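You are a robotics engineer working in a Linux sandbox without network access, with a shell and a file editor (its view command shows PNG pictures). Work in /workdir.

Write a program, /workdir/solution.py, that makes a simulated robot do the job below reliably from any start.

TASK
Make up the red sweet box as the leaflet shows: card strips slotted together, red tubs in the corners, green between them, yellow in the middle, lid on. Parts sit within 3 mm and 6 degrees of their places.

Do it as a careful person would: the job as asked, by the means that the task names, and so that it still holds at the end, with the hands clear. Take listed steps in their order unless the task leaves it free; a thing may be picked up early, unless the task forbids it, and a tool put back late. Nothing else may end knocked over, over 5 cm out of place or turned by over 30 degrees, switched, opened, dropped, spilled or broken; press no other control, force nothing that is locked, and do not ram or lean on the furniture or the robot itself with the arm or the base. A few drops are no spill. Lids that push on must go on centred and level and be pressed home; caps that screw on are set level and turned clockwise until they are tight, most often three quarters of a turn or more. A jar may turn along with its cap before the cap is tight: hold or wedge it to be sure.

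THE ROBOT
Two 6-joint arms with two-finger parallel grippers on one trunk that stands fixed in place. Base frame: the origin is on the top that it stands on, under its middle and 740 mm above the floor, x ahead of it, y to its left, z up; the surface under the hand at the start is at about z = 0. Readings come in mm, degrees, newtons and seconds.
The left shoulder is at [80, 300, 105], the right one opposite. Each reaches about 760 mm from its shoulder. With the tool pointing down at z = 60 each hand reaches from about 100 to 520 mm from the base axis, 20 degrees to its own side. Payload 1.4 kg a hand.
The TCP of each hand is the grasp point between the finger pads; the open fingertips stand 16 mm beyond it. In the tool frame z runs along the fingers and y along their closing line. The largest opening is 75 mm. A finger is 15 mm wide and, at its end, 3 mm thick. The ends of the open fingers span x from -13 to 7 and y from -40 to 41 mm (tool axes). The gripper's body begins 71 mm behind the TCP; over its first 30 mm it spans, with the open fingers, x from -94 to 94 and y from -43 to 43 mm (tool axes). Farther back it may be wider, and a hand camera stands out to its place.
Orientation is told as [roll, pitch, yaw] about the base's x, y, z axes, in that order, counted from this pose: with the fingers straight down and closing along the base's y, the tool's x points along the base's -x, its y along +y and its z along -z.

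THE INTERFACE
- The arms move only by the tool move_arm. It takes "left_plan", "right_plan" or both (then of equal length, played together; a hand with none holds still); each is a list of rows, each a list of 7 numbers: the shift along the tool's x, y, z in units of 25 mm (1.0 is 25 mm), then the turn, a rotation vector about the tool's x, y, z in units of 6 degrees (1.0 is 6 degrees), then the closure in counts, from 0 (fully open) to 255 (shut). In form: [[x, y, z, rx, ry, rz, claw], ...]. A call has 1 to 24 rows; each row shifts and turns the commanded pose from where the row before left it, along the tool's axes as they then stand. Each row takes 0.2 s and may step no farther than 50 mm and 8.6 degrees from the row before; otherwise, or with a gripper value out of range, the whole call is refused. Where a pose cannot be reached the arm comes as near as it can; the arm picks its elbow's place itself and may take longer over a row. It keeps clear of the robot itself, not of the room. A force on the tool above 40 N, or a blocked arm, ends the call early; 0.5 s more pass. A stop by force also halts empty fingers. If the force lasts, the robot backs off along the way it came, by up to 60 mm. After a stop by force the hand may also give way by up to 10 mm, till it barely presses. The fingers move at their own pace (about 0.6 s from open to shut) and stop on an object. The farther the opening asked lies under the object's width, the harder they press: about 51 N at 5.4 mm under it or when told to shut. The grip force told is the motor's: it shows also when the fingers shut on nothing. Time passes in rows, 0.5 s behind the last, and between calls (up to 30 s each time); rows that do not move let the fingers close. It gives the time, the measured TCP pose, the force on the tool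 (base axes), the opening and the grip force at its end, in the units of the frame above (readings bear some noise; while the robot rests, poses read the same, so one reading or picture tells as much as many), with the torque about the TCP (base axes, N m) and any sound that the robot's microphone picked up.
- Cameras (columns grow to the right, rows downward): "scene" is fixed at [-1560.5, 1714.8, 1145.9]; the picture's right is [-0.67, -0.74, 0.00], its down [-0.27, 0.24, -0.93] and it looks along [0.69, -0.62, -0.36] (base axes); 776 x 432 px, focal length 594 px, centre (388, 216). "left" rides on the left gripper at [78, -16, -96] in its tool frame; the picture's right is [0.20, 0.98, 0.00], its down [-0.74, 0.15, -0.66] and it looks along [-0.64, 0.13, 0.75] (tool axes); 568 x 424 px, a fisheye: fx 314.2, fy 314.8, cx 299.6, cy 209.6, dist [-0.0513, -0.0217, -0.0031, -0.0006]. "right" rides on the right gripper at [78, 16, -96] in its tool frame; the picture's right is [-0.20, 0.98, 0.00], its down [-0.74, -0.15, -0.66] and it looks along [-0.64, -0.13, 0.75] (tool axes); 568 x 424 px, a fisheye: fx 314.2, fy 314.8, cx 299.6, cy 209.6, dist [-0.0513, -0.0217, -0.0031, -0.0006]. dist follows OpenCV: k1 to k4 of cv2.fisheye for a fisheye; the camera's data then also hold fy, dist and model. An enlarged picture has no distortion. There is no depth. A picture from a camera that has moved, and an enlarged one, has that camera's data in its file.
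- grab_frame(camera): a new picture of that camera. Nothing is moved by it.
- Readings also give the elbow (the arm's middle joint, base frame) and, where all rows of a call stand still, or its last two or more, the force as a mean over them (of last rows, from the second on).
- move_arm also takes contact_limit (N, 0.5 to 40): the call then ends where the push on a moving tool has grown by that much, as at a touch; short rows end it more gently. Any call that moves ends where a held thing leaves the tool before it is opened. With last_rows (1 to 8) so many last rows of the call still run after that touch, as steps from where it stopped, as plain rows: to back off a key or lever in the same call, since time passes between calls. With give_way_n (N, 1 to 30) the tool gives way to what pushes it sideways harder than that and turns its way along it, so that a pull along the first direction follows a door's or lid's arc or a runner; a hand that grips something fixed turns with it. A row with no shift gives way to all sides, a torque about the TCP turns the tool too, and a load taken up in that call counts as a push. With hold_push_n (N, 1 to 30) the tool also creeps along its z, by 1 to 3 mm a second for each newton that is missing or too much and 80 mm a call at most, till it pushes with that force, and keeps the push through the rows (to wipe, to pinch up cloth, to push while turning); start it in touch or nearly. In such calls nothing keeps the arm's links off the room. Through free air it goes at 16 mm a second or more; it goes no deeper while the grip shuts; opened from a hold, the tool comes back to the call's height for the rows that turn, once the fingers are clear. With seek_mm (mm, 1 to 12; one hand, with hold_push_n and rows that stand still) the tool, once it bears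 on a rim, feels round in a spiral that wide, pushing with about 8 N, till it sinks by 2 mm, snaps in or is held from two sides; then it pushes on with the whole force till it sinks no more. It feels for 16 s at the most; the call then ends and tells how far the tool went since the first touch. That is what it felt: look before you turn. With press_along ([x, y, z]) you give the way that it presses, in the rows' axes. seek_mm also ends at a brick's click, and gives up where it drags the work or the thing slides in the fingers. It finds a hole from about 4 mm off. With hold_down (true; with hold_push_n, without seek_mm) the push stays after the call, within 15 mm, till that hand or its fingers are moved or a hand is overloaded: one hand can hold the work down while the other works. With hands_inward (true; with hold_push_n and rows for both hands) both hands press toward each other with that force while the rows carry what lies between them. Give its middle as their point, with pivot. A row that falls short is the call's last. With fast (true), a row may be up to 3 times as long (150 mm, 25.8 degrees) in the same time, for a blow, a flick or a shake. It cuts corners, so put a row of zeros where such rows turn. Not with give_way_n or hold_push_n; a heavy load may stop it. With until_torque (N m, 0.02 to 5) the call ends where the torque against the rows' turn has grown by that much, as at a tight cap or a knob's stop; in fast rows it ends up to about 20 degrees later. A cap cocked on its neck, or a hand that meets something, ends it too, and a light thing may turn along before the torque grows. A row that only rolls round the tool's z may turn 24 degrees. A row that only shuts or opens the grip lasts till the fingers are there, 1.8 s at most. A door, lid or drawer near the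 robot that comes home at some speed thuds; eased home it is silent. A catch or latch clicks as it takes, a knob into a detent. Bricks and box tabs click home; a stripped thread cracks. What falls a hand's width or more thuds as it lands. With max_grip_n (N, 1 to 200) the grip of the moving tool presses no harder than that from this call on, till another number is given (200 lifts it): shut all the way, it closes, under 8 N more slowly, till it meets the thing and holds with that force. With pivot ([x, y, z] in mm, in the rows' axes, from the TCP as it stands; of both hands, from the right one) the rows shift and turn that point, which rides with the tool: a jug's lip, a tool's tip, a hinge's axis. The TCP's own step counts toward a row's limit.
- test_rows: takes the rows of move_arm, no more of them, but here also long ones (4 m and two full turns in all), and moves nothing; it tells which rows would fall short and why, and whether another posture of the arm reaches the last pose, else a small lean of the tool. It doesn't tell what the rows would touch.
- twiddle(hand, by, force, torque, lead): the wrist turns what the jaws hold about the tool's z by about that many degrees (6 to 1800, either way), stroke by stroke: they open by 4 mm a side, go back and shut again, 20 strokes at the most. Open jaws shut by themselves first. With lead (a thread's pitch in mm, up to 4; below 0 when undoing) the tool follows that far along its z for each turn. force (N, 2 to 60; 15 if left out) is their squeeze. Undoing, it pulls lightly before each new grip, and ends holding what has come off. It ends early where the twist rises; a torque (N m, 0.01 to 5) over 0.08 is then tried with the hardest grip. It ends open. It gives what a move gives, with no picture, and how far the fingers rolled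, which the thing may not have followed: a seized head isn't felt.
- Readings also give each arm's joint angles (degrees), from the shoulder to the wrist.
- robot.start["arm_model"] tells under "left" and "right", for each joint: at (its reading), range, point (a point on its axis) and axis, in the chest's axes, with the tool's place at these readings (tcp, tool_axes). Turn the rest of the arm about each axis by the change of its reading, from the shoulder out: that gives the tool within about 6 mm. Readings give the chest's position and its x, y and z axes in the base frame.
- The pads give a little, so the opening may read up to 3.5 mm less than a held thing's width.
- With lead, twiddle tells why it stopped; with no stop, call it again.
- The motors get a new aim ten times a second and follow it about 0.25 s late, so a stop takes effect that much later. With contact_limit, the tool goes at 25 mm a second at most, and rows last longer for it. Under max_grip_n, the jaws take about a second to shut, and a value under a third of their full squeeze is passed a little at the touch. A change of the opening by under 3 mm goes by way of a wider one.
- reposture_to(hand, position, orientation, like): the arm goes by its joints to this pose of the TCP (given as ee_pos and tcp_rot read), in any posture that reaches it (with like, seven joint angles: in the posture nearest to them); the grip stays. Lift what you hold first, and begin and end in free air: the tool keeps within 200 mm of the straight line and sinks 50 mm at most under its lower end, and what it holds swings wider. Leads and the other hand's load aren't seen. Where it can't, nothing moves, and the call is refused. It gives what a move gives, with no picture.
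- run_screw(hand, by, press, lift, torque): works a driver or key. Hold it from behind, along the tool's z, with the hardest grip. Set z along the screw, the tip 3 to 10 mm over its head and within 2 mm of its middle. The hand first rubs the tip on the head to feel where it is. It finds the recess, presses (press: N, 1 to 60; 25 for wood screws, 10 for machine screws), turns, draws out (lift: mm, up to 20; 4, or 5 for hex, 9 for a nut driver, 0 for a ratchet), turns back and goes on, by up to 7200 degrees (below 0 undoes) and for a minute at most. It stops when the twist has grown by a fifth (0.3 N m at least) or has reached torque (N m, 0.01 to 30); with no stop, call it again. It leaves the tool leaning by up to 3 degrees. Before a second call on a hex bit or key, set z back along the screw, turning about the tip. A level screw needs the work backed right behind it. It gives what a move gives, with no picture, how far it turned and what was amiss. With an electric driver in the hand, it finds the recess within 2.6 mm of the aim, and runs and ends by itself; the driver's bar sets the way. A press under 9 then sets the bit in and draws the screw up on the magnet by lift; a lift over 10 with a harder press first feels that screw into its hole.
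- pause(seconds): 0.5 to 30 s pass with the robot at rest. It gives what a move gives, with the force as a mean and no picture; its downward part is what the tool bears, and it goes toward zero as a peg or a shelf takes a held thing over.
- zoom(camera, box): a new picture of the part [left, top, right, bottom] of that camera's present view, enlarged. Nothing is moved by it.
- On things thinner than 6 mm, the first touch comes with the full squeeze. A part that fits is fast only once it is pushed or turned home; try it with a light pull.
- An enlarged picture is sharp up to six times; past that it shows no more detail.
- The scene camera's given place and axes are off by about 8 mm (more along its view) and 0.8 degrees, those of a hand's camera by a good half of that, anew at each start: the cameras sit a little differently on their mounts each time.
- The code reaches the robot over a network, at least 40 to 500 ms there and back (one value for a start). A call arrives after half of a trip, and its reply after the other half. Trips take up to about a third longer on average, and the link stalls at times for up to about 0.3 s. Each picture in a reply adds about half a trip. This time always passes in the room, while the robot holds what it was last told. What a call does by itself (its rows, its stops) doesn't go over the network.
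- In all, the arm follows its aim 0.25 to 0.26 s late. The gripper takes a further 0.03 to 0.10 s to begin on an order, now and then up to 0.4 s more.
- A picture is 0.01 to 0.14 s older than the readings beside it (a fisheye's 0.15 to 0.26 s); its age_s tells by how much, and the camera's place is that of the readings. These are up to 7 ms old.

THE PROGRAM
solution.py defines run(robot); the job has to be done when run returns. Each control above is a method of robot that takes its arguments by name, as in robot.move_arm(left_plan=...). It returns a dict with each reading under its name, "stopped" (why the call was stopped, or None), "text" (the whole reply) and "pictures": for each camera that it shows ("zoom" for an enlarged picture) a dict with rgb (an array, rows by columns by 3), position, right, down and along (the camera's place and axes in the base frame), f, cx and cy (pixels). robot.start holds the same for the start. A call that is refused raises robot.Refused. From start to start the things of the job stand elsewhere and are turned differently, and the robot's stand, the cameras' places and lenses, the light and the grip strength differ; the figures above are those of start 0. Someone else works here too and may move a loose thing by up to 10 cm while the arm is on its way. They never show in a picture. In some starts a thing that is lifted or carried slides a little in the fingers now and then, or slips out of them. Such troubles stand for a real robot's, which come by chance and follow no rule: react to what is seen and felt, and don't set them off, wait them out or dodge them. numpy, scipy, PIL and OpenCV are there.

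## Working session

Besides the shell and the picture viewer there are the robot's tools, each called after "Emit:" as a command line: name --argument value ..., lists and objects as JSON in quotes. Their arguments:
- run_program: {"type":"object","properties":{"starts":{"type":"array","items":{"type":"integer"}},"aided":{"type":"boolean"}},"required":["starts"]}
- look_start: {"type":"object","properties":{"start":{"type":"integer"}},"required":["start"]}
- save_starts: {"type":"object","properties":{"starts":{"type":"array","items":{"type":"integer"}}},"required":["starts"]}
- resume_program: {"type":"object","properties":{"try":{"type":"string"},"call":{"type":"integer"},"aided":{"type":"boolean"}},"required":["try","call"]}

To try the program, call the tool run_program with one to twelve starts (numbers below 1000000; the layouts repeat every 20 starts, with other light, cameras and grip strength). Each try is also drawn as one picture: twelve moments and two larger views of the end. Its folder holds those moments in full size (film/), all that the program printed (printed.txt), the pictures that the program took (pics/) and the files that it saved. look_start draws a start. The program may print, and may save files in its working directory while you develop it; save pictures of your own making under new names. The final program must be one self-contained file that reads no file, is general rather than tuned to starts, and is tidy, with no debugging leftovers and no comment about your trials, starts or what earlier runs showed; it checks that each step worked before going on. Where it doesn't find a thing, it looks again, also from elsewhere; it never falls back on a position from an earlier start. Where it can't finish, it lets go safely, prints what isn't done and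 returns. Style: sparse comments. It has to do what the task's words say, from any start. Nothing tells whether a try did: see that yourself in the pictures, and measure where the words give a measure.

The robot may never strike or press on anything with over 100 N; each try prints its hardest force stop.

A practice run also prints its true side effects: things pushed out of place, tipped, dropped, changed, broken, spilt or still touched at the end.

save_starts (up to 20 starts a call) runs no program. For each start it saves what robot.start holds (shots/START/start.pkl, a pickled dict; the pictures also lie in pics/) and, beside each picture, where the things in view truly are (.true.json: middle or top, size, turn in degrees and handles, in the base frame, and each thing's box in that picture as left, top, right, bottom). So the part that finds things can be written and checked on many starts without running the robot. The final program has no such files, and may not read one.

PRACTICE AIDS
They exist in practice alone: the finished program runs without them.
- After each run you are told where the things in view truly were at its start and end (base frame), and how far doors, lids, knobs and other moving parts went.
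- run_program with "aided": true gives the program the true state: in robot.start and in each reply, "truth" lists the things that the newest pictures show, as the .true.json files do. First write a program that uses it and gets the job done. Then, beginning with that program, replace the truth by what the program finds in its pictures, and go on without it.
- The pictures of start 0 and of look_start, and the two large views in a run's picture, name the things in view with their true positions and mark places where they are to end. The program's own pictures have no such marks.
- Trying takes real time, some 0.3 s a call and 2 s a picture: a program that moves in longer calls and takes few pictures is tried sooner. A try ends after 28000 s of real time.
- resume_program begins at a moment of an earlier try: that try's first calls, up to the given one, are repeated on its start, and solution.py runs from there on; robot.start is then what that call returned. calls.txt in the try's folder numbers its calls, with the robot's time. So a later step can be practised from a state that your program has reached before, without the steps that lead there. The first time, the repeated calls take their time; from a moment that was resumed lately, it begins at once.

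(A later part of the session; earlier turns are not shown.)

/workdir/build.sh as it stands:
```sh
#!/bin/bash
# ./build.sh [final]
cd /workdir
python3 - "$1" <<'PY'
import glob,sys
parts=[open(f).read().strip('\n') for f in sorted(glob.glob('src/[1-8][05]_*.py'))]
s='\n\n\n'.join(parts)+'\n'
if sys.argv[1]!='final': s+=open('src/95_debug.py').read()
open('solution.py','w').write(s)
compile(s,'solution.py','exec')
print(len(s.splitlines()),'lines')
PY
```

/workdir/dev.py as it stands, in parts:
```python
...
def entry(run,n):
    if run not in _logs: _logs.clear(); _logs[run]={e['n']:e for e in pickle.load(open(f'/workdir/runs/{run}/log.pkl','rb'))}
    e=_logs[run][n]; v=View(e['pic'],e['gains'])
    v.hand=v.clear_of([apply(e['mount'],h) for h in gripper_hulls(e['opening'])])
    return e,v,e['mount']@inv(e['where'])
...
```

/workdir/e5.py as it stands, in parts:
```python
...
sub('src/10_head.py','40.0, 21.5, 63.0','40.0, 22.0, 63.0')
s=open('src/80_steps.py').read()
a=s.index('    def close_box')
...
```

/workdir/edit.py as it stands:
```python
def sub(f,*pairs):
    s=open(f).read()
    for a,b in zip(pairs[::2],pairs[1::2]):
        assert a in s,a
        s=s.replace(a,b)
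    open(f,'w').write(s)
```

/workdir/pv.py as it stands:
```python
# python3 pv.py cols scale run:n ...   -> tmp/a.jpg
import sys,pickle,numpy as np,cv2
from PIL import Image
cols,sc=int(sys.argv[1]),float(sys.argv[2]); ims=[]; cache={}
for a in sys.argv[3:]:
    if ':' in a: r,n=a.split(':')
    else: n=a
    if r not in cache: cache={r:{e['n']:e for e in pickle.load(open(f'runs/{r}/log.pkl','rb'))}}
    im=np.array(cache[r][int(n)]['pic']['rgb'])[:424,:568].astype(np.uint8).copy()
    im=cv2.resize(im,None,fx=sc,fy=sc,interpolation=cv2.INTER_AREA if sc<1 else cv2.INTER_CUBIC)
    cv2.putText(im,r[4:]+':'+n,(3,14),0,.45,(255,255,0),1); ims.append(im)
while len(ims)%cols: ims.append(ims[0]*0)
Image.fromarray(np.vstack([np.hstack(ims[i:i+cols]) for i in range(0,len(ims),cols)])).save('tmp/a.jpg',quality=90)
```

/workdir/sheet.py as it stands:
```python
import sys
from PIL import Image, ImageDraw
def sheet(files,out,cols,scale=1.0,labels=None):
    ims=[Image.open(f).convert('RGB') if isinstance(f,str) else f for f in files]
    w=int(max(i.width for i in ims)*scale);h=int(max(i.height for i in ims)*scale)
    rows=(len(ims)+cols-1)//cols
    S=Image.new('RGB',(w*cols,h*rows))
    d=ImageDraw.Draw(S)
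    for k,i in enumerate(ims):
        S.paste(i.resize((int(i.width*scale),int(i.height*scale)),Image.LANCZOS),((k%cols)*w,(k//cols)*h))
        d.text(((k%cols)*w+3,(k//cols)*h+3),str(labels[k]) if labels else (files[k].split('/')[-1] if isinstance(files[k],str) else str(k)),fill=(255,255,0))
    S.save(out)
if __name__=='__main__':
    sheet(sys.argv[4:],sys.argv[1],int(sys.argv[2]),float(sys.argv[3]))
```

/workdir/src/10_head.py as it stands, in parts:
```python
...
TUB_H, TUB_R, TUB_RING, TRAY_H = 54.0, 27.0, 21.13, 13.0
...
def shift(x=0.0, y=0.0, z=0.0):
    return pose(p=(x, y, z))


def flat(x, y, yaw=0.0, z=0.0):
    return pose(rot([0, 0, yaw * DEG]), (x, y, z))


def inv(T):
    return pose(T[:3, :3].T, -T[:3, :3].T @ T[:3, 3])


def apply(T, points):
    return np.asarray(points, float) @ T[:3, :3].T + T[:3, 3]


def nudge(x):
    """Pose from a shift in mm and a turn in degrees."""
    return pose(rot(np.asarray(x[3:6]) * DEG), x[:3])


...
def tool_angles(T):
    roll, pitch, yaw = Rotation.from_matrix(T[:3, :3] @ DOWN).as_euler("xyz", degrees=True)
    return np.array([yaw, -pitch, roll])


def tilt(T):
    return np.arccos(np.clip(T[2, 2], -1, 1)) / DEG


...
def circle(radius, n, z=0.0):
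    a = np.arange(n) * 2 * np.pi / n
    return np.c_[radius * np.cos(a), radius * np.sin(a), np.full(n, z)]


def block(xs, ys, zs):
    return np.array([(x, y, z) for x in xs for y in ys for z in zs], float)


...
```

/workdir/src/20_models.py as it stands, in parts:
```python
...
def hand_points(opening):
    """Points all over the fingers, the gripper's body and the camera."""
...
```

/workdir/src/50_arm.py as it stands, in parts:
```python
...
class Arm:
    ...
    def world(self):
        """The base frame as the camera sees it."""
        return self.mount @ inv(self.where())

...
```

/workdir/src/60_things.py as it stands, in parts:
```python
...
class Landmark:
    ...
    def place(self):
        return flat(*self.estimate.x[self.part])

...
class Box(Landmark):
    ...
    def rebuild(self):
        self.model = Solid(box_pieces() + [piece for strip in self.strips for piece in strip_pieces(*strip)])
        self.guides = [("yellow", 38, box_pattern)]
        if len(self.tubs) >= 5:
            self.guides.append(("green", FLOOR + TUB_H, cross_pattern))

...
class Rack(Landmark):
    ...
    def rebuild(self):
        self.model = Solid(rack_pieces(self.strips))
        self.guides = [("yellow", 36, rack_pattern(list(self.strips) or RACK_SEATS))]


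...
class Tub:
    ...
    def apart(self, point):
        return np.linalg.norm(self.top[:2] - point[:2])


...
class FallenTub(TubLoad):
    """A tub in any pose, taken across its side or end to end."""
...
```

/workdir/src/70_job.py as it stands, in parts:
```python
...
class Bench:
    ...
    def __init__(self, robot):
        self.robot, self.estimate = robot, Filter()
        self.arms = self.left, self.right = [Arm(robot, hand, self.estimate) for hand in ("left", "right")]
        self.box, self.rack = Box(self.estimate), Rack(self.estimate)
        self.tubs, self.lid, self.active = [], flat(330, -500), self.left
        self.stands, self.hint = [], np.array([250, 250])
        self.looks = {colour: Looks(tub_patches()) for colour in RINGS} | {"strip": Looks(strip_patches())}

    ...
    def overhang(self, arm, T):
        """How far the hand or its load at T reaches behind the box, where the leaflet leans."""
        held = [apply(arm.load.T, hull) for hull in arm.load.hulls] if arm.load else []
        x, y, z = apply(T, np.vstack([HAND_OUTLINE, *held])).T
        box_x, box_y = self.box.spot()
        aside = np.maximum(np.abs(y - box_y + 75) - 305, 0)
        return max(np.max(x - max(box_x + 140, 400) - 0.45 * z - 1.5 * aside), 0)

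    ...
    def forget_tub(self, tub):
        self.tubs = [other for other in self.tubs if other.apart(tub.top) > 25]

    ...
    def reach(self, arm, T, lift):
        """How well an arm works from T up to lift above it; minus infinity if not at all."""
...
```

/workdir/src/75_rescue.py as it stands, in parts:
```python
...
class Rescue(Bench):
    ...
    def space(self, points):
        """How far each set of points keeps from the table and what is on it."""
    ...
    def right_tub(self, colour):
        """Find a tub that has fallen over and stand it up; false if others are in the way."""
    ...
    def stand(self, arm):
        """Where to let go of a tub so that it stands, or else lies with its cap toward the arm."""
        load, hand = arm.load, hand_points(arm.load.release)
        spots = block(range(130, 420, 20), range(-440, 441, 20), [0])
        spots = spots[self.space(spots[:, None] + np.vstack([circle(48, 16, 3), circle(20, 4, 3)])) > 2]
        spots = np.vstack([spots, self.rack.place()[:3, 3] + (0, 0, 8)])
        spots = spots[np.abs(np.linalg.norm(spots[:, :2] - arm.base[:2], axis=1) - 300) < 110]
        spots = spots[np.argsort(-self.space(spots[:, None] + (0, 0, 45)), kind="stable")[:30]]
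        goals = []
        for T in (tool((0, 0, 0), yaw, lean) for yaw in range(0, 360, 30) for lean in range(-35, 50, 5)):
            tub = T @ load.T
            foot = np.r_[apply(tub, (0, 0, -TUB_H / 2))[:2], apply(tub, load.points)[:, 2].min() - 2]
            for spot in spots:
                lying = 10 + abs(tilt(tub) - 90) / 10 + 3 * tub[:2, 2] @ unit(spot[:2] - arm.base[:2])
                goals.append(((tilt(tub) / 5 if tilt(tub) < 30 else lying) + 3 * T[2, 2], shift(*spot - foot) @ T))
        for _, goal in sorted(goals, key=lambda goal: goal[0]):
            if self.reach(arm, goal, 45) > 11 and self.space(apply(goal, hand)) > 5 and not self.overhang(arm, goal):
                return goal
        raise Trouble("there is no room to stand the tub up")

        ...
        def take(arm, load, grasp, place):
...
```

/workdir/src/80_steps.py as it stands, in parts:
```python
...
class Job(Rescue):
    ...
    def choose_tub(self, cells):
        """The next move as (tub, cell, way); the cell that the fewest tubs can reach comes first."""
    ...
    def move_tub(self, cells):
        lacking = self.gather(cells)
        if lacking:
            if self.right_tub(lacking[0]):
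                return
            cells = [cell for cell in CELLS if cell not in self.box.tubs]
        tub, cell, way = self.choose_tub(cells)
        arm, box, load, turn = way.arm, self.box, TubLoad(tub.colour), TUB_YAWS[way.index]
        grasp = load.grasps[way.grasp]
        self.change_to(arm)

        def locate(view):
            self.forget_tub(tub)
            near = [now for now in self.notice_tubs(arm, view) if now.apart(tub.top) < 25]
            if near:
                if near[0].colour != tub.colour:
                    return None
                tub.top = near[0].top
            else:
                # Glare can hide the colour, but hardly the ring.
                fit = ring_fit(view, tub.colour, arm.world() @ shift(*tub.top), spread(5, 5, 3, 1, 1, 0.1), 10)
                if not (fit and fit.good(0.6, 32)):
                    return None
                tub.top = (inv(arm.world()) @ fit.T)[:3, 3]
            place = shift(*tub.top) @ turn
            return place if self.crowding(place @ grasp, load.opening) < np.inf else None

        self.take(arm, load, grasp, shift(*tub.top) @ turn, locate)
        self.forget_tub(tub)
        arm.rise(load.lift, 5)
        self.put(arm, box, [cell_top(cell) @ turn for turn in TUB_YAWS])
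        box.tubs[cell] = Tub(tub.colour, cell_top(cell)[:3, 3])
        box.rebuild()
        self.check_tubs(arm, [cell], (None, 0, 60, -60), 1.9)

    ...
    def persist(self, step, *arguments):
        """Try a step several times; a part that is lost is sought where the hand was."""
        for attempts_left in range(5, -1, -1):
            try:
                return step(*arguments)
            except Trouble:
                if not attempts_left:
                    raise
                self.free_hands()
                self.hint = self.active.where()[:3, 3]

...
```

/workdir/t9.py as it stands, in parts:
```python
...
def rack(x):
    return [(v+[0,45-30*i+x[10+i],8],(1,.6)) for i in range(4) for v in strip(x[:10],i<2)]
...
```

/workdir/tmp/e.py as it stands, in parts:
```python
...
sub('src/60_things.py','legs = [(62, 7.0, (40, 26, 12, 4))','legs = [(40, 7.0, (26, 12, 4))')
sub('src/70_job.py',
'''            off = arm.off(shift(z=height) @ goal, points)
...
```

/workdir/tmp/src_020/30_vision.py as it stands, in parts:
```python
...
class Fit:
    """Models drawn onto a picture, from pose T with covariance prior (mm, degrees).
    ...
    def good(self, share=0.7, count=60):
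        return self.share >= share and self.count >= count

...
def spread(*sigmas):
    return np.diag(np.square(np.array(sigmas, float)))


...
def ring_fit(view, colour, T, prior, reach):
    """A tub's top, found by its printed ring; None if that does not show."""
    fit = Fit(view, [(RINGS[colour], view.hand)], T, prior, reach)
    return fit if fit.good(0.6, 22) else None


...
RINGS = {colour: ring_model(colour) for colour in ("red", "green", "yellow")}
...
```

```bash
cd /workdir && awk -F'[][ ]+' '$2>=335' runs/024_start14/trace.txt | grep -v "settle\|push" | cut -c1-210 | head -70; echo; awk -F'[][ ]+' '$2>=580' runs/024_start3/trace.txt | grep -v "settle\|push" | cut -c1-210 | head -40
```

```text
[335 p78 ] grip 68 -> 68.4 0.1 moved [-0.  -1.3 -0.4  0.2 -0.   0.2]
[336 p79 ] tubs r[353,30,62] g[348,86,62] g[193,214,59] known 6
[339 p80 ] tubs r[353,30,62] g[348,86,62] known 6
[340 p80 ] grip 0 -> 52.4 30.3 moved [ 0.   0.1 -0.1 -0.   0.   0.2]
[342 p80 ] STOP EMULATED: the held thing left the tool []
[342 p80 ] TROUBLE the green tub has slipped from the fingers
[345 p81 ] tubs r[184,42,62] r[268,38,61] r[353,32,61] known 5
[348 p82 ] tubs r[185,44,61] r[269,39,61] r[190,129,61] r[355,33,60] known 5
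[351 p83 ] tubs r[269,38,62] r[353,31,62] known 5
[354 p84 ] tubs r[184,41,63] r[268,38,61] r[189,125,62] g[194,212,60] known 5
[357 p85 ] tubs r[269,40,61] r[353,31,62] known 5
[360 p86 ] tubs  known 5
[363 p87 ] tubs  known 5
[366 p88 ] tubs  known 5
[369 p89 ] tubs  known 5
[372 p90 ] tubs  known 5
[378 p91 ] sight l box 0.78/404  [ 219.6 -143.2   -0.3] change [-0.6  0.6 -0.3  0.1  0.  -0.1]
[381 p92 ] tubs r[186,42,62] r[270,39,62] r[354,33,62] known 5
[384 p93 ] tubs r[268,39,62] r[352,33,62] known 5
[387 p94 ] tubs r[189,125,62] r[185,41,61] g[194,210,61] r[269,38,61] r[355,31,60] known 5
[390 p95 ] tubs r[184,40,62] r[268,37,62] r[189,124,62] r[352,30,61] g[194,208,62] known 5
[393 p96 ] tubs r[268,37,61] r[352,31,62] known 5
[396 p97 ] tubs g[194,209,62] r[189,125,62] r[185,38,60] r[270,36,60] r[355,28,59] known 5
[399 p98 ] tubs g[197,204,59] known 5
[402 p99 ] tubs  known 5
[405 p100] tubs  known 5
[408 p101] tubs  known 5
[413 p102] sight r box 0.89/490  [ 219.6 -143.1   -0.3] change [ 0.   0.3  0.1 -0.   0.   0.1]
[416 p103] LOCATE 1 [257.8 -42.1  74.1] tilt 37 cap -149 score 2.70
[426 p106] LOCATE 3 [268.6 -22.1  37. ] tilt 17 cap -87 score 3.70
[426 p106] FOUND green [268.6 -22.1  37. ] tilt 17 truth [([268.0, -14.0, 37.0], -79.0, 21)]
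[426 p106] GRASPS FallenTub 140 16.4
[426 p106] TAKE green tub right at [269.  -30.   62.9] tool [96.  28.8 -0.9]
[429 p106] grip 72 -> 72.0 0.1 moved [ 0.1 -0.2 -0.1  0.1 -0.  -0.1]
[430 p107] LOCATE 1 [272.4 -21.1  35.9] tilt 18 cap -107 score 4.64
[434 p108] LOCATE 1 [275.8 -28.1  48.6] tilt 56 cap -118 score 2.89
[435 p108] grip 0 -> 52.8 30.1 moved [ 2.   0.5  2.5 -0.   0.2  0.1]
[436 p108] TROUBLE there is no room to stand the tub up
[446 p108] RELEASE green tub tool [95.9 28.9 -0.8] load in box [ 48.8 113.2  59.8  16.5   4.5]
[447 p108] grip 74 -> 73.6 0.1 moved [-0.1  0.1 -0.   0.   0.  -0. ]
[451 p109] tubs r[184,41,61] r[269,39,60] r[352,31,61] r[189,126,60] known 5
[454 p110] tubs r[185,44,61] r[269,39,61] r[190,128,61] r[355,33,60] known 5
[457 p111] tubs r[269,38,62] r[353,31,62] known 5
[460 p112] tubs r[184,41,63] r[269,38,62] r[189,125,62] g[194,212,60] known 5
[463 p113] tubs g[269,-28,56] r[269,40,60] r[353,32,62] known 6
[463 p113] TAKE green tub right at [268.5 -28.1  56.2] tool [57. 10.  0.]
[466 p113] grip 68 -> 67.6 0.1 moved [-0.4 -0.3  0.4  0.  -0.1 -0.3]
[467 p114] tubs r[184,42,62] r[269,40,61] r[352,32,62] r[189,127,62] known 5
[467 p114] TROUBLE the green tub is not where it was
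[470 p115] tubs r[186,41,61] r[271,38,60] r[354,30,61] r[191,126,60] known 5
[473 p116] tubs r[185,43,61] r[271,40,60] r[190,128,61] r[355,33,60] known 5
[476 p117] tubs r[269,38,62] r[353,31,62] known 5
[479 p118] tubs r[184,41,63] r[269,38,61] r[189,125,61] g[194,211,60] known 5
[482 p119] tubs g[268,-28,56] r[269,40,61] r[353,32,62] known 6
[482 p119] TAKE green tub right at [268.2 -28.2  56.2] tool [57. 10.  0.]
[485 p119] grip 68 -> 67.6 0.0 moved [0. 0. 0. 0. 0. 0.]
[486 p120] tubs r[184,42,63] r[269,40,61] r[352,32,62] r[189,127,62] known 5
[486 p120] TROUBLE the green tub is not where it was
[489 p121] tubs r[186,41,62] r[271,39,60] r[354,30,61] r[191,126,61] known 5
[492 p122] tubs r[185,43,62] r[270,40,60] r[190,129,61] r[355,33,60] known 5
[495 p123] tubs r[269,38,62] r[353,31,62] known 5
[498 p124] tubs r[184,41,63] r[268,38,61] r[189,125,62] g[194,211,60] known 5
[501 p125] tubs g[268,-22,61] r[269,40,60] r[353,32,62] known 6
[501 p125] TAKE green tub right at [268.4 -22.2  60.7] tool [57. 10.  0.]
[504 p125] grip 68 -> 67.6 0.1 moved [ 0.1  0.1 -0.   0.   0.  -0. ]
[505 p126] tubs r[184,42,62] r[269,39,61] r[353,32,61] r[189,127,62] known 5
[505 p126] TROUBLE the green tub is not where it was
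[508 p127] tubs r[185,41,62] r[271,38,60] r[354,30,61] r[191,126,60] known 5
[511 p128] tubs r[185,43,61] r[271,40,60] r[190,128,61] r[354,33,60] known 5
[514 p129] tubs r[269,38,62] r[353,31,62] known 5

[582 p121] tubs r[283,93,63] r[284,177,63] known 3
[583 p121] grip 0 -> 53.0 26.0 moved [ 0.1 -0.1  0.1  0.1  0.1 -0. ]
[585 p121] STOP EMULATED: the held thing left the tool []
[585 p121] TROUBLE the red tub has slipped from the fingers
[591 p122] sight l box 0.77/280  [382.3 -90.9   1.8] change [-0.1 -0.5 -0.6  0.  -0.  -0.2]
[594 p123] tubs r[283,93,63] r[368,76,66] known 4
[599 p124] sight r box 0.91/448  [382.3 -91.    1.8] change [ 0.3  0.1 -0.2  0.1  0.   0. ]
[599 p124] TAKE red tub right at [283.1  93.1  63. ] tool [57. 20.  0.]
[602 p124] grip 68 -> 67.8 0.1 moved [-0.1  0.1  0.   0.  -0.  -0. ]
[603 p125] tubs r[282,92,62] r[367,75,64] r[287,180,59] r[454,88,60] known 4
[606 p126] tubs r[284,90,63] known 4
[613 p127] tubs r[283,91,62] known 4
[614 p127] grip 0 -> 52.6 25.9 moved [ 0.1  0.3 -0.   0.  -0.   0.1]
[618 p128] load red tub 0.83/45 [ 0.3 -0.  -0.1  0.4 -0.2  0. ] 
[618 p128] sight r box 0.80/208  [383.6 -90.7   2. ] change [ 0.9  0.1 -0.3  0.3  0.   0.1]
[624 p129] load red tub 0.92/49 [-0.5  0.   0.3 -0.   0.2  0. ] 
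[624 p129] sight r box 0.83/226  [383.3 -91.3   2. ] change [-0.2 -1.1 -0.3 -0.1  0.1 -0.1]
[628 p130] load red tub 1.00/53 [ 0.2 -0.  -0.1  0.  -0.2  0. ] 
[628 p130] sight r box 0.80/198  [382.9 -91.8   1.9] change [-0.5 -0.7 -0.3 -0.2  0.1 -0. ]
[634 p131] load red tub 1.00/53 [ 0.  -0.  -0.  -0.1 -0.  -0. ] 
[634 p131] sight r box 0.79/193  [382.8 -91.7   1.9] change [-0.4  0.8  0.2 -0.   0.   0.1]
[640 p131] RELEASE red tub tool [47.1 19.8 -0.4] load in box [-62.8 -63.4  61.9  -0.   -0. ]
[641 p131] grip 64 -> 63.7 0.0 moved [-0.   0.3  0.   0.   0.   0.1]
[643 p132] sight r box 0.79/242  [382.5 -91.3   2. ] change [-0.1  0.9  0.4  0.   0.   0.1]
[643 p132] CHECK (-1, -1) [-0.7  0.5  0. ] True
[643 p132] TAKE red tub right at [366.5  74.4  64.5] tool [57. 20.  0.]
[646 p132] grip 68 -> 67.7 0.1 moved [-0.2  0.1 -0.5 -0.   0.1 -0. ]
[647 p133] tubs r[368,75,64] r[284,176,62] r[452,88,61] known 3
[655 p134] tubs r[287,176,63] known 2
[656 p134] TROUBLE the red tub is not where it was
[662 p135] sight l box 0.79/270  [382.5 -91.9   1.9] change [ 0.1 -1.  -0.1 -0.1 -0.  -0.1]
[665 p136] tubs r[368,75,66] r[454,88,61] known 3
[670 p137] sight r box 0.91/412  [382.4 -91.9   1.9] change [-0.5  0.  -0.4  0.   0.1  0.1]
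[670 p137] TAKE red tub right at [367.7  75.   66.1] tool [57. 20.  0.]
[673 p137] grip 68 -> 67.7 0.1 moved [ 0.  -0.   0.1  0.   0.   0. ]
[674 p138] tubs r[367,75,65] r[284,177,63] r[451,89,62] known 3
[679 p139] tubs r[285,177,63] known 2
[680 p139] TROUBLE the red tub is not where it was
[686 p140] sight l box 0.82/286  [382.4 -91.8   1.9] change [ 0.2 -0.  -0.3 -0.  -0.  -0.1]
[689 p141] tubs r[368,75,66] r[453,88,62] known 3
```

```bash
cd /workdir && ls runs/024_start14/*.pkl | tr '\n' ' '; cat t43.py; python3 pv.py 3 0.6 024_start14:104 105 106 107 108 114
```

```text
runs/024_start14/log.pkl runs/024_start14/state000.pkl runs/024_start14/state002.pkl runs/024_start14/state004.pkl runs/024_start14/state018.pkl runs/024_start14/state027.pkl runs/024_start14/state041.pkl runs/024_start14/state047.pkl runs/024_start14/state050.pkl runs/024_start14/state079.pkl runs/024_start14/state105.pkl runs/024_start14/state139.pkl runs/024_start14/state171.pkl runs/024_start14/state214.pkl runs/024_start14/state251.pkl runs/024_start14/state300.pkl runs/024_start14/state332.pkl runs/024_start14/state524.pkl runs/024_start14/state527.pkl from dev import *
import sys
class R: Refused=KeyError
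def job(run,s,strips=4):
    r=R(); r.start=pickle.load(open(f'shots/{s}/start.pkl','rb')); j=Job(r)
    L=pickle.load(open(f'runs/{run}/log.pkl','rb')); e=L[-1]
    for t in (j.box,j.rack):
        P=e['places'][t.name]; j.estimate.x[t.part]=*P[:2,3],heading(P); t.known=True
    j.lid=[x['lid'] for x in L if abs(x['lid'][0,3]-330)>1e-6][0]
    for x in L[20:60]:
        if x['hand']=='left' and not x['load'] and len(j.tubs)<9 and not x['tubs']:
            _,v,w=entry(run,x['n']); j.left.world=lambda:w; j.notice_tubs(j.left,v)
    j.stands=[t.top for t in j.tubs]; j.box.strips=e['strips'][:strips]; j.rack.strips=dict.fromkeys(RACK_SEATS[strips+1:],False)
    return j
rng=np.random.default_rng(0)
def worth(way):
    score,_,grasp=way
    lean=np.arctan2(-grasp[2,0],-grasp[2,2])/DEG if abs(grasp[2,1])<0.5 else 90
    return score-min(max(lean-35,-20-lean,0)/6,9)
if __name__=='__main__':
  for run,s in (('018_start13',13),('018_start8',8),('018_start11',11)):
    j=job(run,s); all_=list(j.tubs); print(run,len(all_))
    for k in range(9):
        j.tubs=[t for t in all_[1:] if rng.random()<.6]; yaw=rng.uniform(0,360)
        if k%3==0: p=all_[0].top*[1,1,0]+[0,0,34]; what='tray'; ti=88
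        elif k%3==1: p=apply(j.box.place(),[63*rng.integers(-1,2),63*rng.integers(-1,2),48]); what='cell'; ti=rng.choice([42,120,66])
        else: p=np.array([rng.uniform(130,180),rng.uniform(-100,100),26]); what='table'; ti=88
        place=flat(*p[:2],yaw,p[2])@nudge([0,0,0,0,ti,0])@shift(z=27); load=FallenTub('red'); t0=time.time()
        ways=j.free_grasps(load,place,28)
        if not ways: print(what,ti,'none');continue
        sc,arm,g=max(ways,key=worth); load.T=inv(g); arm.load=load
        try: G=j.stand(arm); r=f'set {G[:3,3].round()} {tool_angles(G).round()} tilt {tilt(G@load.T):.0f}'
        except Trouble as t: r=t
        arm.load=None
        print(what,p.round(),'cap',round(wrap(yaw)),ti,arm.hand,'space %.1f'%j.space(apply(place@g,hand_points(72))),tool_angles(place@g).round(),r,'%.1fs'%(time.time()-t0))
```

View /workdir/tmp/a.jpg

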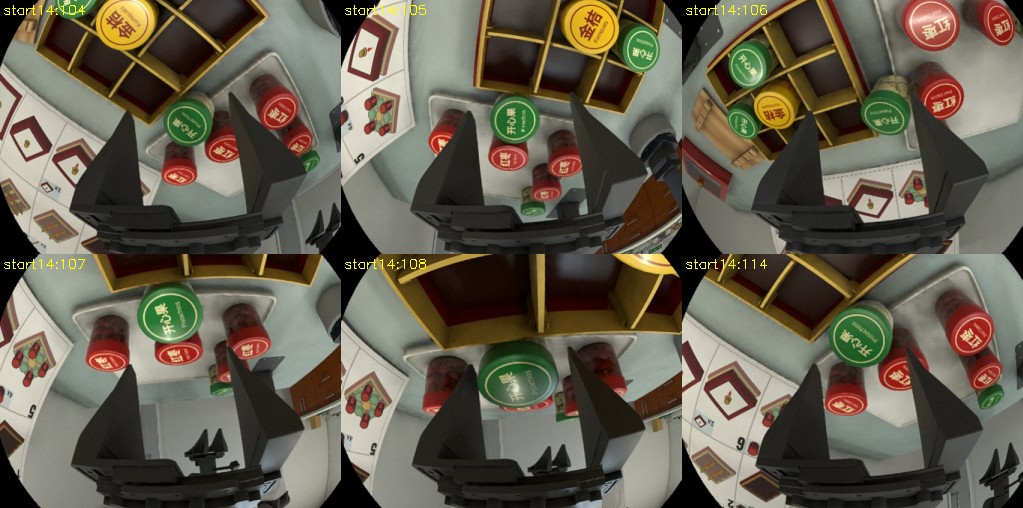

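```bash
cd /workdir && cat > st.py <<'E'
from dev import *
import sys,types
class R: Refused=KeyError
class Up(pickle.Unpickler):
    def persistent_load(s,k): return R() if k=='robot' else None
    def find_class(s,m,n):
        return globals()[n] if n in globals() and not m.startswith(('numpy','scipy')) else super().find_class(m,n)
def state(run,n):
    j,_,_=Up(open(f'runs/{run}/state{n:03d}.pkl','rb')).load(); j.box.rebuild(); j.rack.rebuild(); return j
E
cat > t48.py <<'E'
from st import *
j=state('024_start14',332); arm=j.right
print(j.lid[:3,3],j.rack.place()[:3,3],len(j.stands),[t.top.round() for t in j.tubs])
load=FallenTub('green'); place=flat(269,-30,-87,62.9)@nudge([0,0,0,0,17,0]); G=tool((269,-25,52),96,28.8)
load.T=inv(G)@place; arm.load=load; print(load.T)
spots = block(range(130, 420, 20), range(-440, 441, 20), [0])
spots = spots[j.space(spots[:, None] + np.vstack([circle(48, 16, 3), circle(20, 4, 3)])) > 2]
print(len(spots)); spots = spots[np.abs(np.linalg.norm(spots[:, :2] - arm.base[:2], axis=1) - 300) < 110]; print(spots[:,:2].astype(int).tolist())
for T in (tool((0, 0, 0), yaw, lean) for yaw in range(0, 360, 60) for lean in range(30, 50, 15)):
    tub=T@load.T; foot = np.r_[apply(tub, (0, 0, -TUB_H / 2))[:2], apply(tub, load.points)[:, 2].min() - 2]
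    g=shift(*spots[0]-foot)@T; print(tool_angles(T),tilt(tub),j.reach(arm,g,45),j.space(apply(g,hand_points(74))),j.overhang(arm,g))
E
python3 t48.py
```

```text
[ 327.18 -612.86    0.15] [ 247.14 -350.1     0.  ] 9 [array([191., 124.,  62.]), array([196., 208.,  62.]), array([354.,  30.,  60.]), array([349.,  87.,  61.]), array([184.,  42.,  61.]), array([270.,  37.,  62.])]
[[  0.98   0.05  -0.2   -0.89]
 [  0.05  -1.     0.02   0.52]
 [ -0.2   -0.03  -0.98 -11.95]
 [  0.     0.     0.     1.  ]]
135
[[390, -300], [390, -280], [390, -260], [390, -240], [390, -220], [390, -200], [390, -180], [390, -160], [390, -140], [390, -120], [390, -100], [390, -80], [410, -440], [410, -420], [410, -400], [410, -380], [410, -360], [410, -340], [410, -320], [410, -300], [410, -280], [410, -260], [410, -240], [410, -220], [410, -200], [410, -180], [410, -160], [410, -140], [410, -120], [410, -100]]
[ 0. 30.  0.] 18.198460605018354 19.491259249798677 32.70675327232428 14.211852469353982
[ 0. 45.  0.] 33.18830097010751 19.49190005684947 17.504643137286692 12.449516721109593
[60. 30.  0.] 18.198460605018372 18.406896545714453 31.75806695352654 21.382760828114755
[60. 45.  0.] 33.18830097010751 18.313821888284274 20.235777004000617 12.290813748694926
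[120.  30.   0.] 18.198460605018372 -inf 27.911805163142095 54.000370723205336
[120.  45.   0.] 33.18830097010751 -inf 30.01921428285183 70.58200261907027
[180.  30.   0.] 18.198460605018354 -inf 32.70675327232428 88.50713935475638
[180.  45.   0.] 33.18830097010751 -inf 35.17435231081273 107.2947184506871
[-120.   30.    0.] 18.198460605018415 -inf 32.70675327232427 53.81071048042801
[-120.   45.    0.] 33.18830097010753 -inf 34.71039944471981 70.39234237629299
[-60.  30.   0.] 18.198460605018372 18.425571079952643 27.357998375153855 21.19310058533742
[-60.  45.   0.] 33.18830097010751 18.330328553557408 -1.643667173847824 12.058067850612154
```

```bash
cd /workdir && python3 - <<'E'
from edit import sub
sub('src/75_rescue.py',
'''        spots = np.vstack([spots, self.rack.place()[:3, 3] + (0, 0, 8)])
        spots = spots[np.abs(np.linalg.norm(spots[:, :2] - arm.base[:2], axis=1) - 300) < 110]
        spots = spots[np.argsort(-self.space(spots[:, None] + (0, 0, 45)), kind="stable")[:30]]
''','''        racked = apply(self.rack.place(), block((-15, 0, 15), (-25, 0, 25), [8]))
        spots = np.vstack([spots, racked[self.space(racked[:, None] + circle(35, 12, 3)) > 2]])
        awkward = np.abs(np.linalg.norm(spots[:, :2] - arm.base[:2], axis=1) - 290) + 3 * np.maximum(spots[:, 0] - 350, 0)
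        spots = spots[np.argsort(awkward / 4 - np.minimum(self.space(spots[:, None] + (0, 0, 50)), 45))[:40]]
''')
sub('src/70_job.py','''self.stands, self.hint = [], np.array([250, 250])''','''self.stands, self.misses, self.hint = [], [], np.array([250, 250])''')
sub('src/80_steps.py',
'''        tub, cell, way = self.choose_tub(cells)
''','''        tub, cell, way = self.choose_tub(cells)
        if sum(tub.apart(top) < 20 for top in self.misses) >= 2:
            self.forget_tub(tub)
            self.hint, self.misses = tub.top, []
            self.right_tub(tub.colour)
            return
''',
'''                # Glare can hide the colour, but hardly the ring.
                fit = ring_fit(view, tub.colour, arm.world() @ shift(*tub.top), spread(5, 5, 3, 1, 1, 0.1), 10)
                if not (fit and fit.good(0.6, 32)):
                    return None
''','''                # Glare can hide the colour, but hardly the ring; the tub may also lean a little.
                fits = (ring_fit(view, tub.colour, arm.world() @ shift(*tub.top), spread(5, 5, 3, lean, lean, 0.1), 10)
                        for lean in (1, 6))
                fit = next((fit for fit in fits if fit and fit.good(0.6, 32)), None)
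                if not fit or tilt(inv(arm.world()) @ fit.T) > 12:
                    return None
''',
'''        self.take(arm, load, grasp, shift(*tub.top) @ turn, locate)
        self.forget_tub(tub)
''','''        self.misses.append(tub.top)
        self.take(arm, load, grasp, shift(*tub.top) @ turn, locate)
        self.misses = []
        self.forget_tub(tub)
''',
'for attempts_left in range(5, -1, -1):','for attempts_left in range(7, -1, -1):')
E
cat >> t48.py <<'E'
t=time.time(); G=j.stand(arm); print(G[:3,3],tool_angles(G),tilt(G@load.T),time.time()-t)
for run,ns in (('024_start3',(133,134,138,139)),('024_start14',(114,120))):
  for n in ns:
    e,v,w=entry(run,n); top,c=((367.7,75,66),'red') if '3' in run[-1] else ((268.5,-28,56),'green')
    for lean in (1,6,10):
        f=Fit(v,[(RINGS[c],v.hand)],w@shift(*top),spread(5,5,3,lean,lean,.1),10); P=inv(w)@f.T; print(run,n,lean,'%.2f'%f.share,f.count,P[:3,3],'%.1f'%tilt(P))
E
python3 t48.py | tail -19; python3 t43.py
```

```text
[ 269.28 -371.35   52.92] [ 0. 10.  0.] 2.0218695174954036 0.3669867515563965
024_start3 133 1 1.00 64 [367.91  75.26  63.61] 5.9
024_start3 133 6 1.00 64 [367.32  74.66  64.45] 7.2
024_start3 133 10 1.00 64 [367.31  74.65  64.46] 7.2
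024_start3 134 1 0.44 28 [366.5   71.45  69.04] 1.4
024_start3 134 6 0.69 44 [369.48  73.11  65.35] 7.0
024_start3 134 10 0.69 44 [369.48  73.1   65.35] 7.0
024_start3 138 1 1.00 64 [367.63  75.74  64.16] 5.7
024_start3 138 6 1.00 64 [367.09  75.18  65.  ] 7.0
024_start3 138 10 1.00 64 [367.08  75.18  65.02] 7.0
024_start3 139 1 0.44 28 [365.31  72.61  69.13] 1.5
024_start3 139 6 0.72 46 [368.04  74.07  65.64] 7.0
024_start3 139 10 0.72 46 [368.03  74.07  65.64] 7.0
024_start14 114 1 0.50 32 [270.8  -26.39  51.87] 0.6
024_start14 114 6 0.50 32 [270.18 -26.6   55.19] 10.7
024_start14 114 10 0.66 42 [268.35 -28.34  60.86] 19.8
024_start14 120 1 0.55 35 [271.   -26.06  51.18] 0.5
024_start14 120 6 0.52 33 [270.67 -26.02  52.56] 6.0
024_start14 120 10 0.56 36 [269.12 -27.4   58.41] 17.1
018_start13 9
tray [188.  46.  34.] cap -164 88 left space 8.6 [-164.  -52.    0.] set [326. 398.  36.] [30. 35.  0.] tilt 1 0.7s
cell [ 194. -220.   48.] cap -165 120 right space 1.4 [-166.  -24.   11.] set [ 131. -400.   37.] [180.   5.   0.] tilt 91 1.1s
table [163.  38.  26.] cap -113 88 left space 4.6 [-113.  -16.    0.] set [332. 401.  59.] [30. 45.  0.] tilt 27 0.5s
tray [188.  46.  34.] cap 129 88 left space 4.1 [-51.  40.   0.] set [326. 402.  40.] [150. -35.   0.] tilt 13 0.8s
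cell [ 254. -154.   48.] cap 30 66 left space 5.9 [ 19. -29. -13.] set [326. 398.  54.] [30. 35.  0.] tilt 1 0.7s
table [133. -19.  26.] cap 83 88 left space 6.8 [-97.  28.   0.] set [330. 400.  37.] [150. -35.   0.] tilt 25 0.8s
tray [188.  46.  34.] cap 38 88 left space 11.2 [-142.   16.    0.] set [268. 419.  37.] [30. 20.  0.] tilt 92 0.6s
cell [ 191. -157.   48.] cap -18 66 right space 6.1 [-18. -30.   0.] set [ 293. -373.   62.] [30. 35.  0.] tilt 1 0.7s
table [176.  94.  26.] cap -98 88 left space 3.7 [-98. -28.   0.] set [325. 397.  40.] [30. 45.  0.] tilt 15 0.5s
018_start8 9
tray [448. 103.  34.] cap 173 88 right space 5.8 [173. -40.   0.] set [186. -42.  54.] [30. 45.  0.] tilt 3 0.7s
cell [ 446. -140.   48.] cap -96 120 right space -0.9 [-96. -48.   0.] set [185. -43.  43.] [30. 45.  0.] tilt 27 0.5s
table [147. -14.  26.] cap 24 88 left space 12.4 [ 24. -28.   0.] set [329. 400.  58.] [30. 45.  0.] tilt 15 0.9s
tray [448. 103.  34.] cap -149 88 left space 11.0 [31. 28.  0.] set [153.  22.  60.] [-150.  -35.    0.] tilt 25 0.7s
cell [318. -82.  48.] cap 133 42 right space 6.3 [133. -42.   0.] set [ 310. -440.   47.] [-150.   -0.    0.] tilt 0 0.9s
table [148. -84.  26.] cap 4 88 left space 9.6 [  4. -28.   0.] set [330. 400.  35.] [30. 45.  0.] tilt 15 1.0s
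tray [448. 103.  34.] cap 155 88 right space 4.2 [148. -27. -14.] set [185. -43.  40.] [30. 45.  0.] tilt 15 0.7s
cell [381. -79.  48.] cap 124 66 right space 6.0 [124. -30.   0.] set [186. -42.  54.] [30. 35.  0.] tilt 1 0.7s
table [142. -72.  26.] cap -50 88 right space 12.3 [-50. -28.  -0.] set [189. -40.  58.] [30. 45.  0.] tilt 15 1.0s
018_start11 9
tray [366. 153.  34.] cap -171 88 left space 10.7 [ 9. 40.  0.] set [150.  20.  58.] [-150.  -35.    0.] tilt 13 0.7s
cell [ 383. -108.   48.] cap 115 120 right space 0.0 [115.  -0.   0.] set [147.  62.  36.] [-30.  30.   0.] tilt 90 1.6s
table [133.  45.  26.] cap 140 88 left space 8.9 [-40.  40.   0.] set [150.  20.  34.] [-150.  -35.    0.] tilt 13 0.9s
tray [366. 153.  34.] cap 26 88 left space 10.1 [26. -4.  0.] set [190. 419.  37.] [-90.  -5.   0.] tilt 89 0.9s
cell [381.  18.  48.] cap 166 120 right space 0.0 [166.  -0.   0.] set [147.  62.  36.] [-30.  30.   0.] tilt 90 1.6s
table [170.  -4.  26.] cap -13 88 right space 8.1 [167.  28.   0.] set [130. -80.  37.] [-150.  -35.    0.] tilt 25 0.9s
tray [366. 153.  34.] cap -2 88 left space 13.3 [-2. -4.  0.] set [171. 420.  37.] [180.  -5.   0.] tilt 89 1.0s
cell [318.  17.  48.] cap 116 66 left space 5.3 [-78.  41.  14.] set [134.  20.  55.] [  0. -25.   0.] tilt 1 0.7s
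table [165.  64.  26.] cap 50 88 left space 6.4 [ 46. -16. -12.] set [305. 437.  43.] [30. 45.  0.] tilt 27 0.8s
```

```bash
cd /workdir && ./build.sh
```

```text
2176 lines
```

Emit:
run_program --starts '[14,3,6]' --aided true

```text
start 14: the program ran to its end; ended at 967 s after 641 calls; force stops 0; side effects: none; picture: runs/025_start14/film.png
truly, at the start (base frame, mm): red sweet box middle [220.0, -140.0, 20.0], turned -89.0 degrees; slotted card strip middle [243.0, -303.0, 25.0], turned 14.0 degrees; slotted card strip middle [250.0, -332.0, 25.0], turned 14.0 degrees; slotted card strip middle [257.0, -361.0, 25.0], turned 14.0 degrees; slotted card strip middle [265.0, -390.0, 25.0], turned 14.0 degrees; pistachio tub middle [186.0, 212.0, 35.0], turned -117.0 degrees; red date tub middle [183.0, 128.0, 35.0], turned -70.0 degrees; red date tub middle [180.0, 44.0, 35.0], turned -73.0 degrees; kumquat tub middle [270.0, 209.0, 35.0], turned -76.0 degrees; pistachio tub middle [267.0, 125.0, 35.0], turned -79.0 degrees; red date tub middle [264.0, 41.0, 35.0], turned -82.0 degrees; pistachio tub middle [352.0, 221.0, 35.0], turned 11.0 degrees; pistachio tub middle [351.0, 122.0, 35.0], turned -88.0 degrees; red date tub middle [348.0, 38.0, 35.0], turned -91.0 degrees; sweet box lid middle [340.0, -604.0, 36.0], turned -60.0 degrees; sweet set leaflet middle [519.0, -146.0, 133.0], turned -91.0 degrees
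truly, at the end (base frame, mm): red sweet box middle [219.0, -140.0, 20.0], turned -88.0 degrees; slotted card strip middle [218.0, -109.0, 23.0], turned 1.0 degrees; slotted card strip middle [219.0, -171.0, 23.0], turned 1.0 degrees; slotted card strip middle [250.0, -139.0, 23.0], turned 92.0 degrees; slotted card strip middle [187.0, -141.0, 23.0], turned 92.0 degrees; pistachio tub middle [218.0, -76.0, 33.0], turned 152.0 degrees; red date tub middle [158.0, -204.0, 33.0], turned -163.0 degrees; kumquat tub middle [219.0, -140.0, 33.0], turned -100.0 degrees; pistachio tub middle [221.0, -202.0, 33.0], turned -47.0 degrees; red date tub middle [153.0, -77.0, 33.0], turned -4.0 degrees; pistachio tub middle [283.0, -139.0, 33.0], turned -3.0 degrees; pistachio tub middle [156.0, -141.0, 33.0], turned -88.0 degrees; red date tub middle [283.0, -201.0, 33.0], turned 179.0 degrees; sweet box lid middle [219.0, -139.0, 58.0], turned 2.0 degrees; strip rack middle [254.0, -347.0, 10.0], turned -76.0 degrees; white tub tray middle [267.0, 125.0, 7.0], turned -92.0 degrees
[222 p53 ] STOP EMULATED: the held thing left the tool []
[222 p53 ] TROUBLE the yellow tub has slipped from the fingers
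[316 p72 ] STOP EMULATED: the held thing left the tool []
[316 p72 ] TROUBLE the green tub has slipped from the fingers
[366 p83 ] STOP EMULATED: the held thing left the tool []
[366 p83 ] TROUBLE the green tub has slipped from the fingers
[575 p131] STOP EMULATED: the held thing left the tool []
[575 p131] TROUBLE the lid has slipped from the fingers
The box is made up.

start 3: the program ran to its end; ended at 1632 s after 947 calls; force stops 0; side effects: none; picture: runs/025_start3/film.png
truly, at the start (base frame, mm): red sweet box middle [395.0, -85.0, 20.0], turned -87.0 degrees; slotted card strip middle [402.0, -268.0, 25.0], turned 0.0 degrees; slotted card strip middle [401.0, -298.0, 25.0], turned 0.0 degrees; slotted card strip middle [401.0, -328.0, 25.0], turned 0.0 degrees; slotted card strip middle [401.0, -358.0, 25.0], turned 0.0 degrees; pistachio tub middle [291.0, 264.0, 35.0], turned -115.0 degrees; red date tub middle [291.0, 180.0, 35.0], turned -68.0 degrees; red date tub middle [291.0, 96.0, 35.0], turned -71.0 degrees; kumquat tub middle [375.0, 264.0, 35.0], turned -74.0 degrees; pistachio tub middle [375.0, 180.0, 35.0], turned -77.0 degrees; red date tub middle [375.0, 96.0, 35.0], turned -80.0 degrees; pistachio tub middle [458.0, 277.0, 35.0], turned -20.0 degrees; pistachio tub middle [461.0, 171.0, 35.0], turned 15.0 degrees; red date tub middle [459.0, 96.0, 35.0], turned -89.0 degrees; sweet box lid middle [438.0, -533.0, 36.0], turned -73.0 degrees; strip rack middle [401.0, -313.0, 10.0], turned -90.0 degrees
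truly, at the end (base frame, mm): red sweet box middle [395.0, -85.0, 20.0], turned -87.0 degrees; slotted card strip middle [394.0, -54.0, 23.0], turned 3.0 degrees; slotted card strip middle [397.0, -117.0, 23.0], turned 3.0 degrees; slotted card strip middle [427.0, -83.0, 23.0], turned 93.0 degrees; slotted card strip middle [364.0, -87.0, 23.0], turned 93.0 degrees; pistachio tub middle [391.0, -24.0, 33.0], turned 156.0 degrees; red date tub middle [455.0, -20.0, 33.0], turned -79.0 degrees; red date tub middle [330.0, -26.0, 33.0], turned 9.0 degrees; kumquat tub middle [396.0, -86.0, 33.0], turned -129.0 degrees; pistachio tub middle [459.0, -82.0, 33.0], turned -85.0 degrees; red date tub middle [336.0, -151.0, 33.0], turned -89.0 degrees; pistachio tub middle [332.0, -89.0, 33.0], turned -52.0 degrees; pistachio tub middle [398.0, -148.0, 33.0], turned -8.0 degrees; red date tub middle [461.0, -145.0, 33.0], turned -173.0 degrees; sweet box lid middle [395.0, -85.0, 58.0], turned 3.0 degrees; strip rack middle [401.0, -313.0, 10.0], turned -90.0 degrees
[262 p62 ] STOP EMULATED: the held thing left the tool []
[262 p62 ] TROUBLE the green tub has slipped from the fingers
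[328 p74 ] STOP EMULATED: the held thing left the tool []
[328 p74 ] TROUBLE the green tub has slipped from the fingers
[701 p148] STOP EMULATED: the held thing left the tool []
[701 p148] TROUBLE the red tub has slipped from the fingers
[749 p160] STOP EMULATED: the held thing left the tool []
[749 p160] TROUBLE the red tub has slipped from the fingers
[877 p187] STOP EMULATED: the held thing left the tool []
[877 p187] TROUBLE the lid has slipped from the fingers
The box is made up.

start 6: the program ran to its end; ended at 2860 s after 1482 calls; force stops 0; side effects: none; picture: runs/025_start6/film.png
truly, at the start (base frame, mm): red sweet box middle [297.0, -51.0, 20.0], turned -87.0 degrees; slotted card strip middle [282.0, -216.0, 25.0], turned 5.0 degrees; slotted card strip middle [285.0, -246.0, 25.0], turned 5.0 degrees; slotted card strip middle [287.0, -276.0, 25.0], turned 5.0 degrees; slotted card strip middle [290.0, -306.0, 25.0], turned 5.0 degrees; pistachio tub middle [230.0, 318.0, 35.0], turned -117.0 degrees; red date tub middle [227.0, 234.0, 35.0], turned -70.0 degrees; red date tub middle [224.0, 150.0, 35.0], turned -73.0 degrees; kumquat tub middle [314.0, 315.0, 35.0], turned -76.0 degrees; pistachio tub middle [311.0, 231.0, 35.0], turned -79.0 degrees; red date tub middle [308.0, 147.0, 35.0], turned -82.0 degrees; pistachio tub middle [398.0, 312.0, 35.0], turned -85.0 degrees; pistachio tub middle [395.0, 228.0, 35.0], turned -88.0 degrees; red date tub middle [384.0, 156.0, 35.0], turned -7.0 degrees; sweet box lid middle [425.0, -523.0, 36.0], turned -96.0 degrees; white tub tray middle [311.0, 231.0, 7.0], turned -92.0 degrees
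truly, at the end (base frame, mm): red sweet box middle [297.0, -51.0, 20.0], turned -87.0 degrees; slotted card strip middle [295.0, -20.0, 23.0], turned 3.0 degrees; slotted card strip middle [298.0, -83.0, 23.0], turned 3.0 degrees; slotted card strip middle [329.0, -50.0, 23.0], turned 93.0 degrees; slotted card strip middle [266.0, -53.0, 23.0], turned 93.0 degrees; pistachio tub middle [234.0, -55.0, 33.0], turned 179.0 degrees; red date tub middle [123.0, 320.0, 27.0], turned 125.0 degrees; red date tub middle [238.0, -118.0, 33.0], turned -165.0 degrees; kumquat tub middle [296.0, -51.0, 33.0], turned -130.0 degrees; pistachio tub middle [300.0, -114.0, 33.0], turned -133.0 degrees; red date tub middle [231.0, 8.0, 33.0], turned -1.0 degrees; pistachio tub middle [361.0, -48.0, 33.0], turned -127.0 degrees; pistachio tub middle [293.0, 11.0, 33.0], turned -175.0 degrees; red date tub middle [365.0, -111.0, 33.0], turned 3.0 degrees; sweet box lid middle [425.0, -523.0, 36.0], turned -96.0 degrees; strip rack middle [286.0, -261.0, 10.0], turned -85.0 degrees
grees)")]
[833 p202] STOP None [('left hand out of reach, approached as far as the arm can', "row 1 (row 1: the arm would meet the robot's body; short by 8.0 mm and 1.0 degrees)")]
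[834 p202] STOP None [('left hand out of reach, approached as far as the arm can', "row 1 (row 1: the arm would meet the robot's body; short by 8.0 mm and 1.0 degrees)")]
[835 p202] STOP None [('left hand out of reach, approached as far as the arm can', "row 1 (row 1: the arm would meet the robot's body; short by 8.0 mm and 1.0 degrees)")]
[836 p202] STOP None [('left hand out of reach, approached as far as the arm can', "row 1 (row 1: the arm would meet the robot's body; short by 7.0 mm and 1.0 degrees)")]
[837 p202] STOP None [('left hand out of reach, approached as far as the arm can', "row 1 (row 1: the arm would meet the robot's body; short by 7.0 mm and 1.0 degrees)")]
[838 p202] STOP None [('left hand out of reach, approached as far as the arm can', "row 1 (row 1: the arm would meet the robot's body; short by 7.0 mm and 1.0 degrees)")]
[840 p202] STOP None [('left hand out of reach, approached as far as the arm can', "row 13 (row 13: the arm would meet the robot's body; short by 5.0 mm and 0.0 degrees)")]
[840 p202] TROUBLE the left arm does not reach [338. 427. 132.]
[841 p202] STOP None [('left hand out of reach, approached as far as the arm can', 'row 2 (row 2: joint 4 at its end (1 is at the shoulder); short by 11.0 mm and 0.0 degrees)')]
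[842 p202] STOP None [('left hand out of reach, approached as far as the arm can', "row 1 (row 1: the arm would meet the robot's body; short by 4.0 mm and 0.0 degrees)")]
[844 p202] STOP None [('left hand out of reach, approached as far as the arm can', 'row 1 (row 1: joint 4 at its end (1 is at the shoulder); short by 11.0 mm and 2.0 degrees)')]
[936 p230] STOP None [('left hand out of reach, approached as far as the arm can', "row 12 (row 12: the arm would meet the robot's body; short by 6.0 mm and 3.0 degrees)")]
[936 p230] TROUBLE the left arm was stopped on its way
[1026 p258] TROUBLE the left arm does not reach [122. 318. 105.]
[1117 p286] TROUBLE the left arm does not reach [122. 319. 105.]
[1203 p312] TROUBLE no arm can bring a tub to an empty cell
[1299 p341] TROUBLE the left arm does not reach [122. 317. 105.]
[1384 p367] TROUBLE no arm can bring a tub to an empty cell
[1480 p396] TROUBLE the left arm does not reach [118. 319. 105.]
Not done: 1 tubs, 1 lid not in place, because the left arm does not reach [118. 319. 105.].
```

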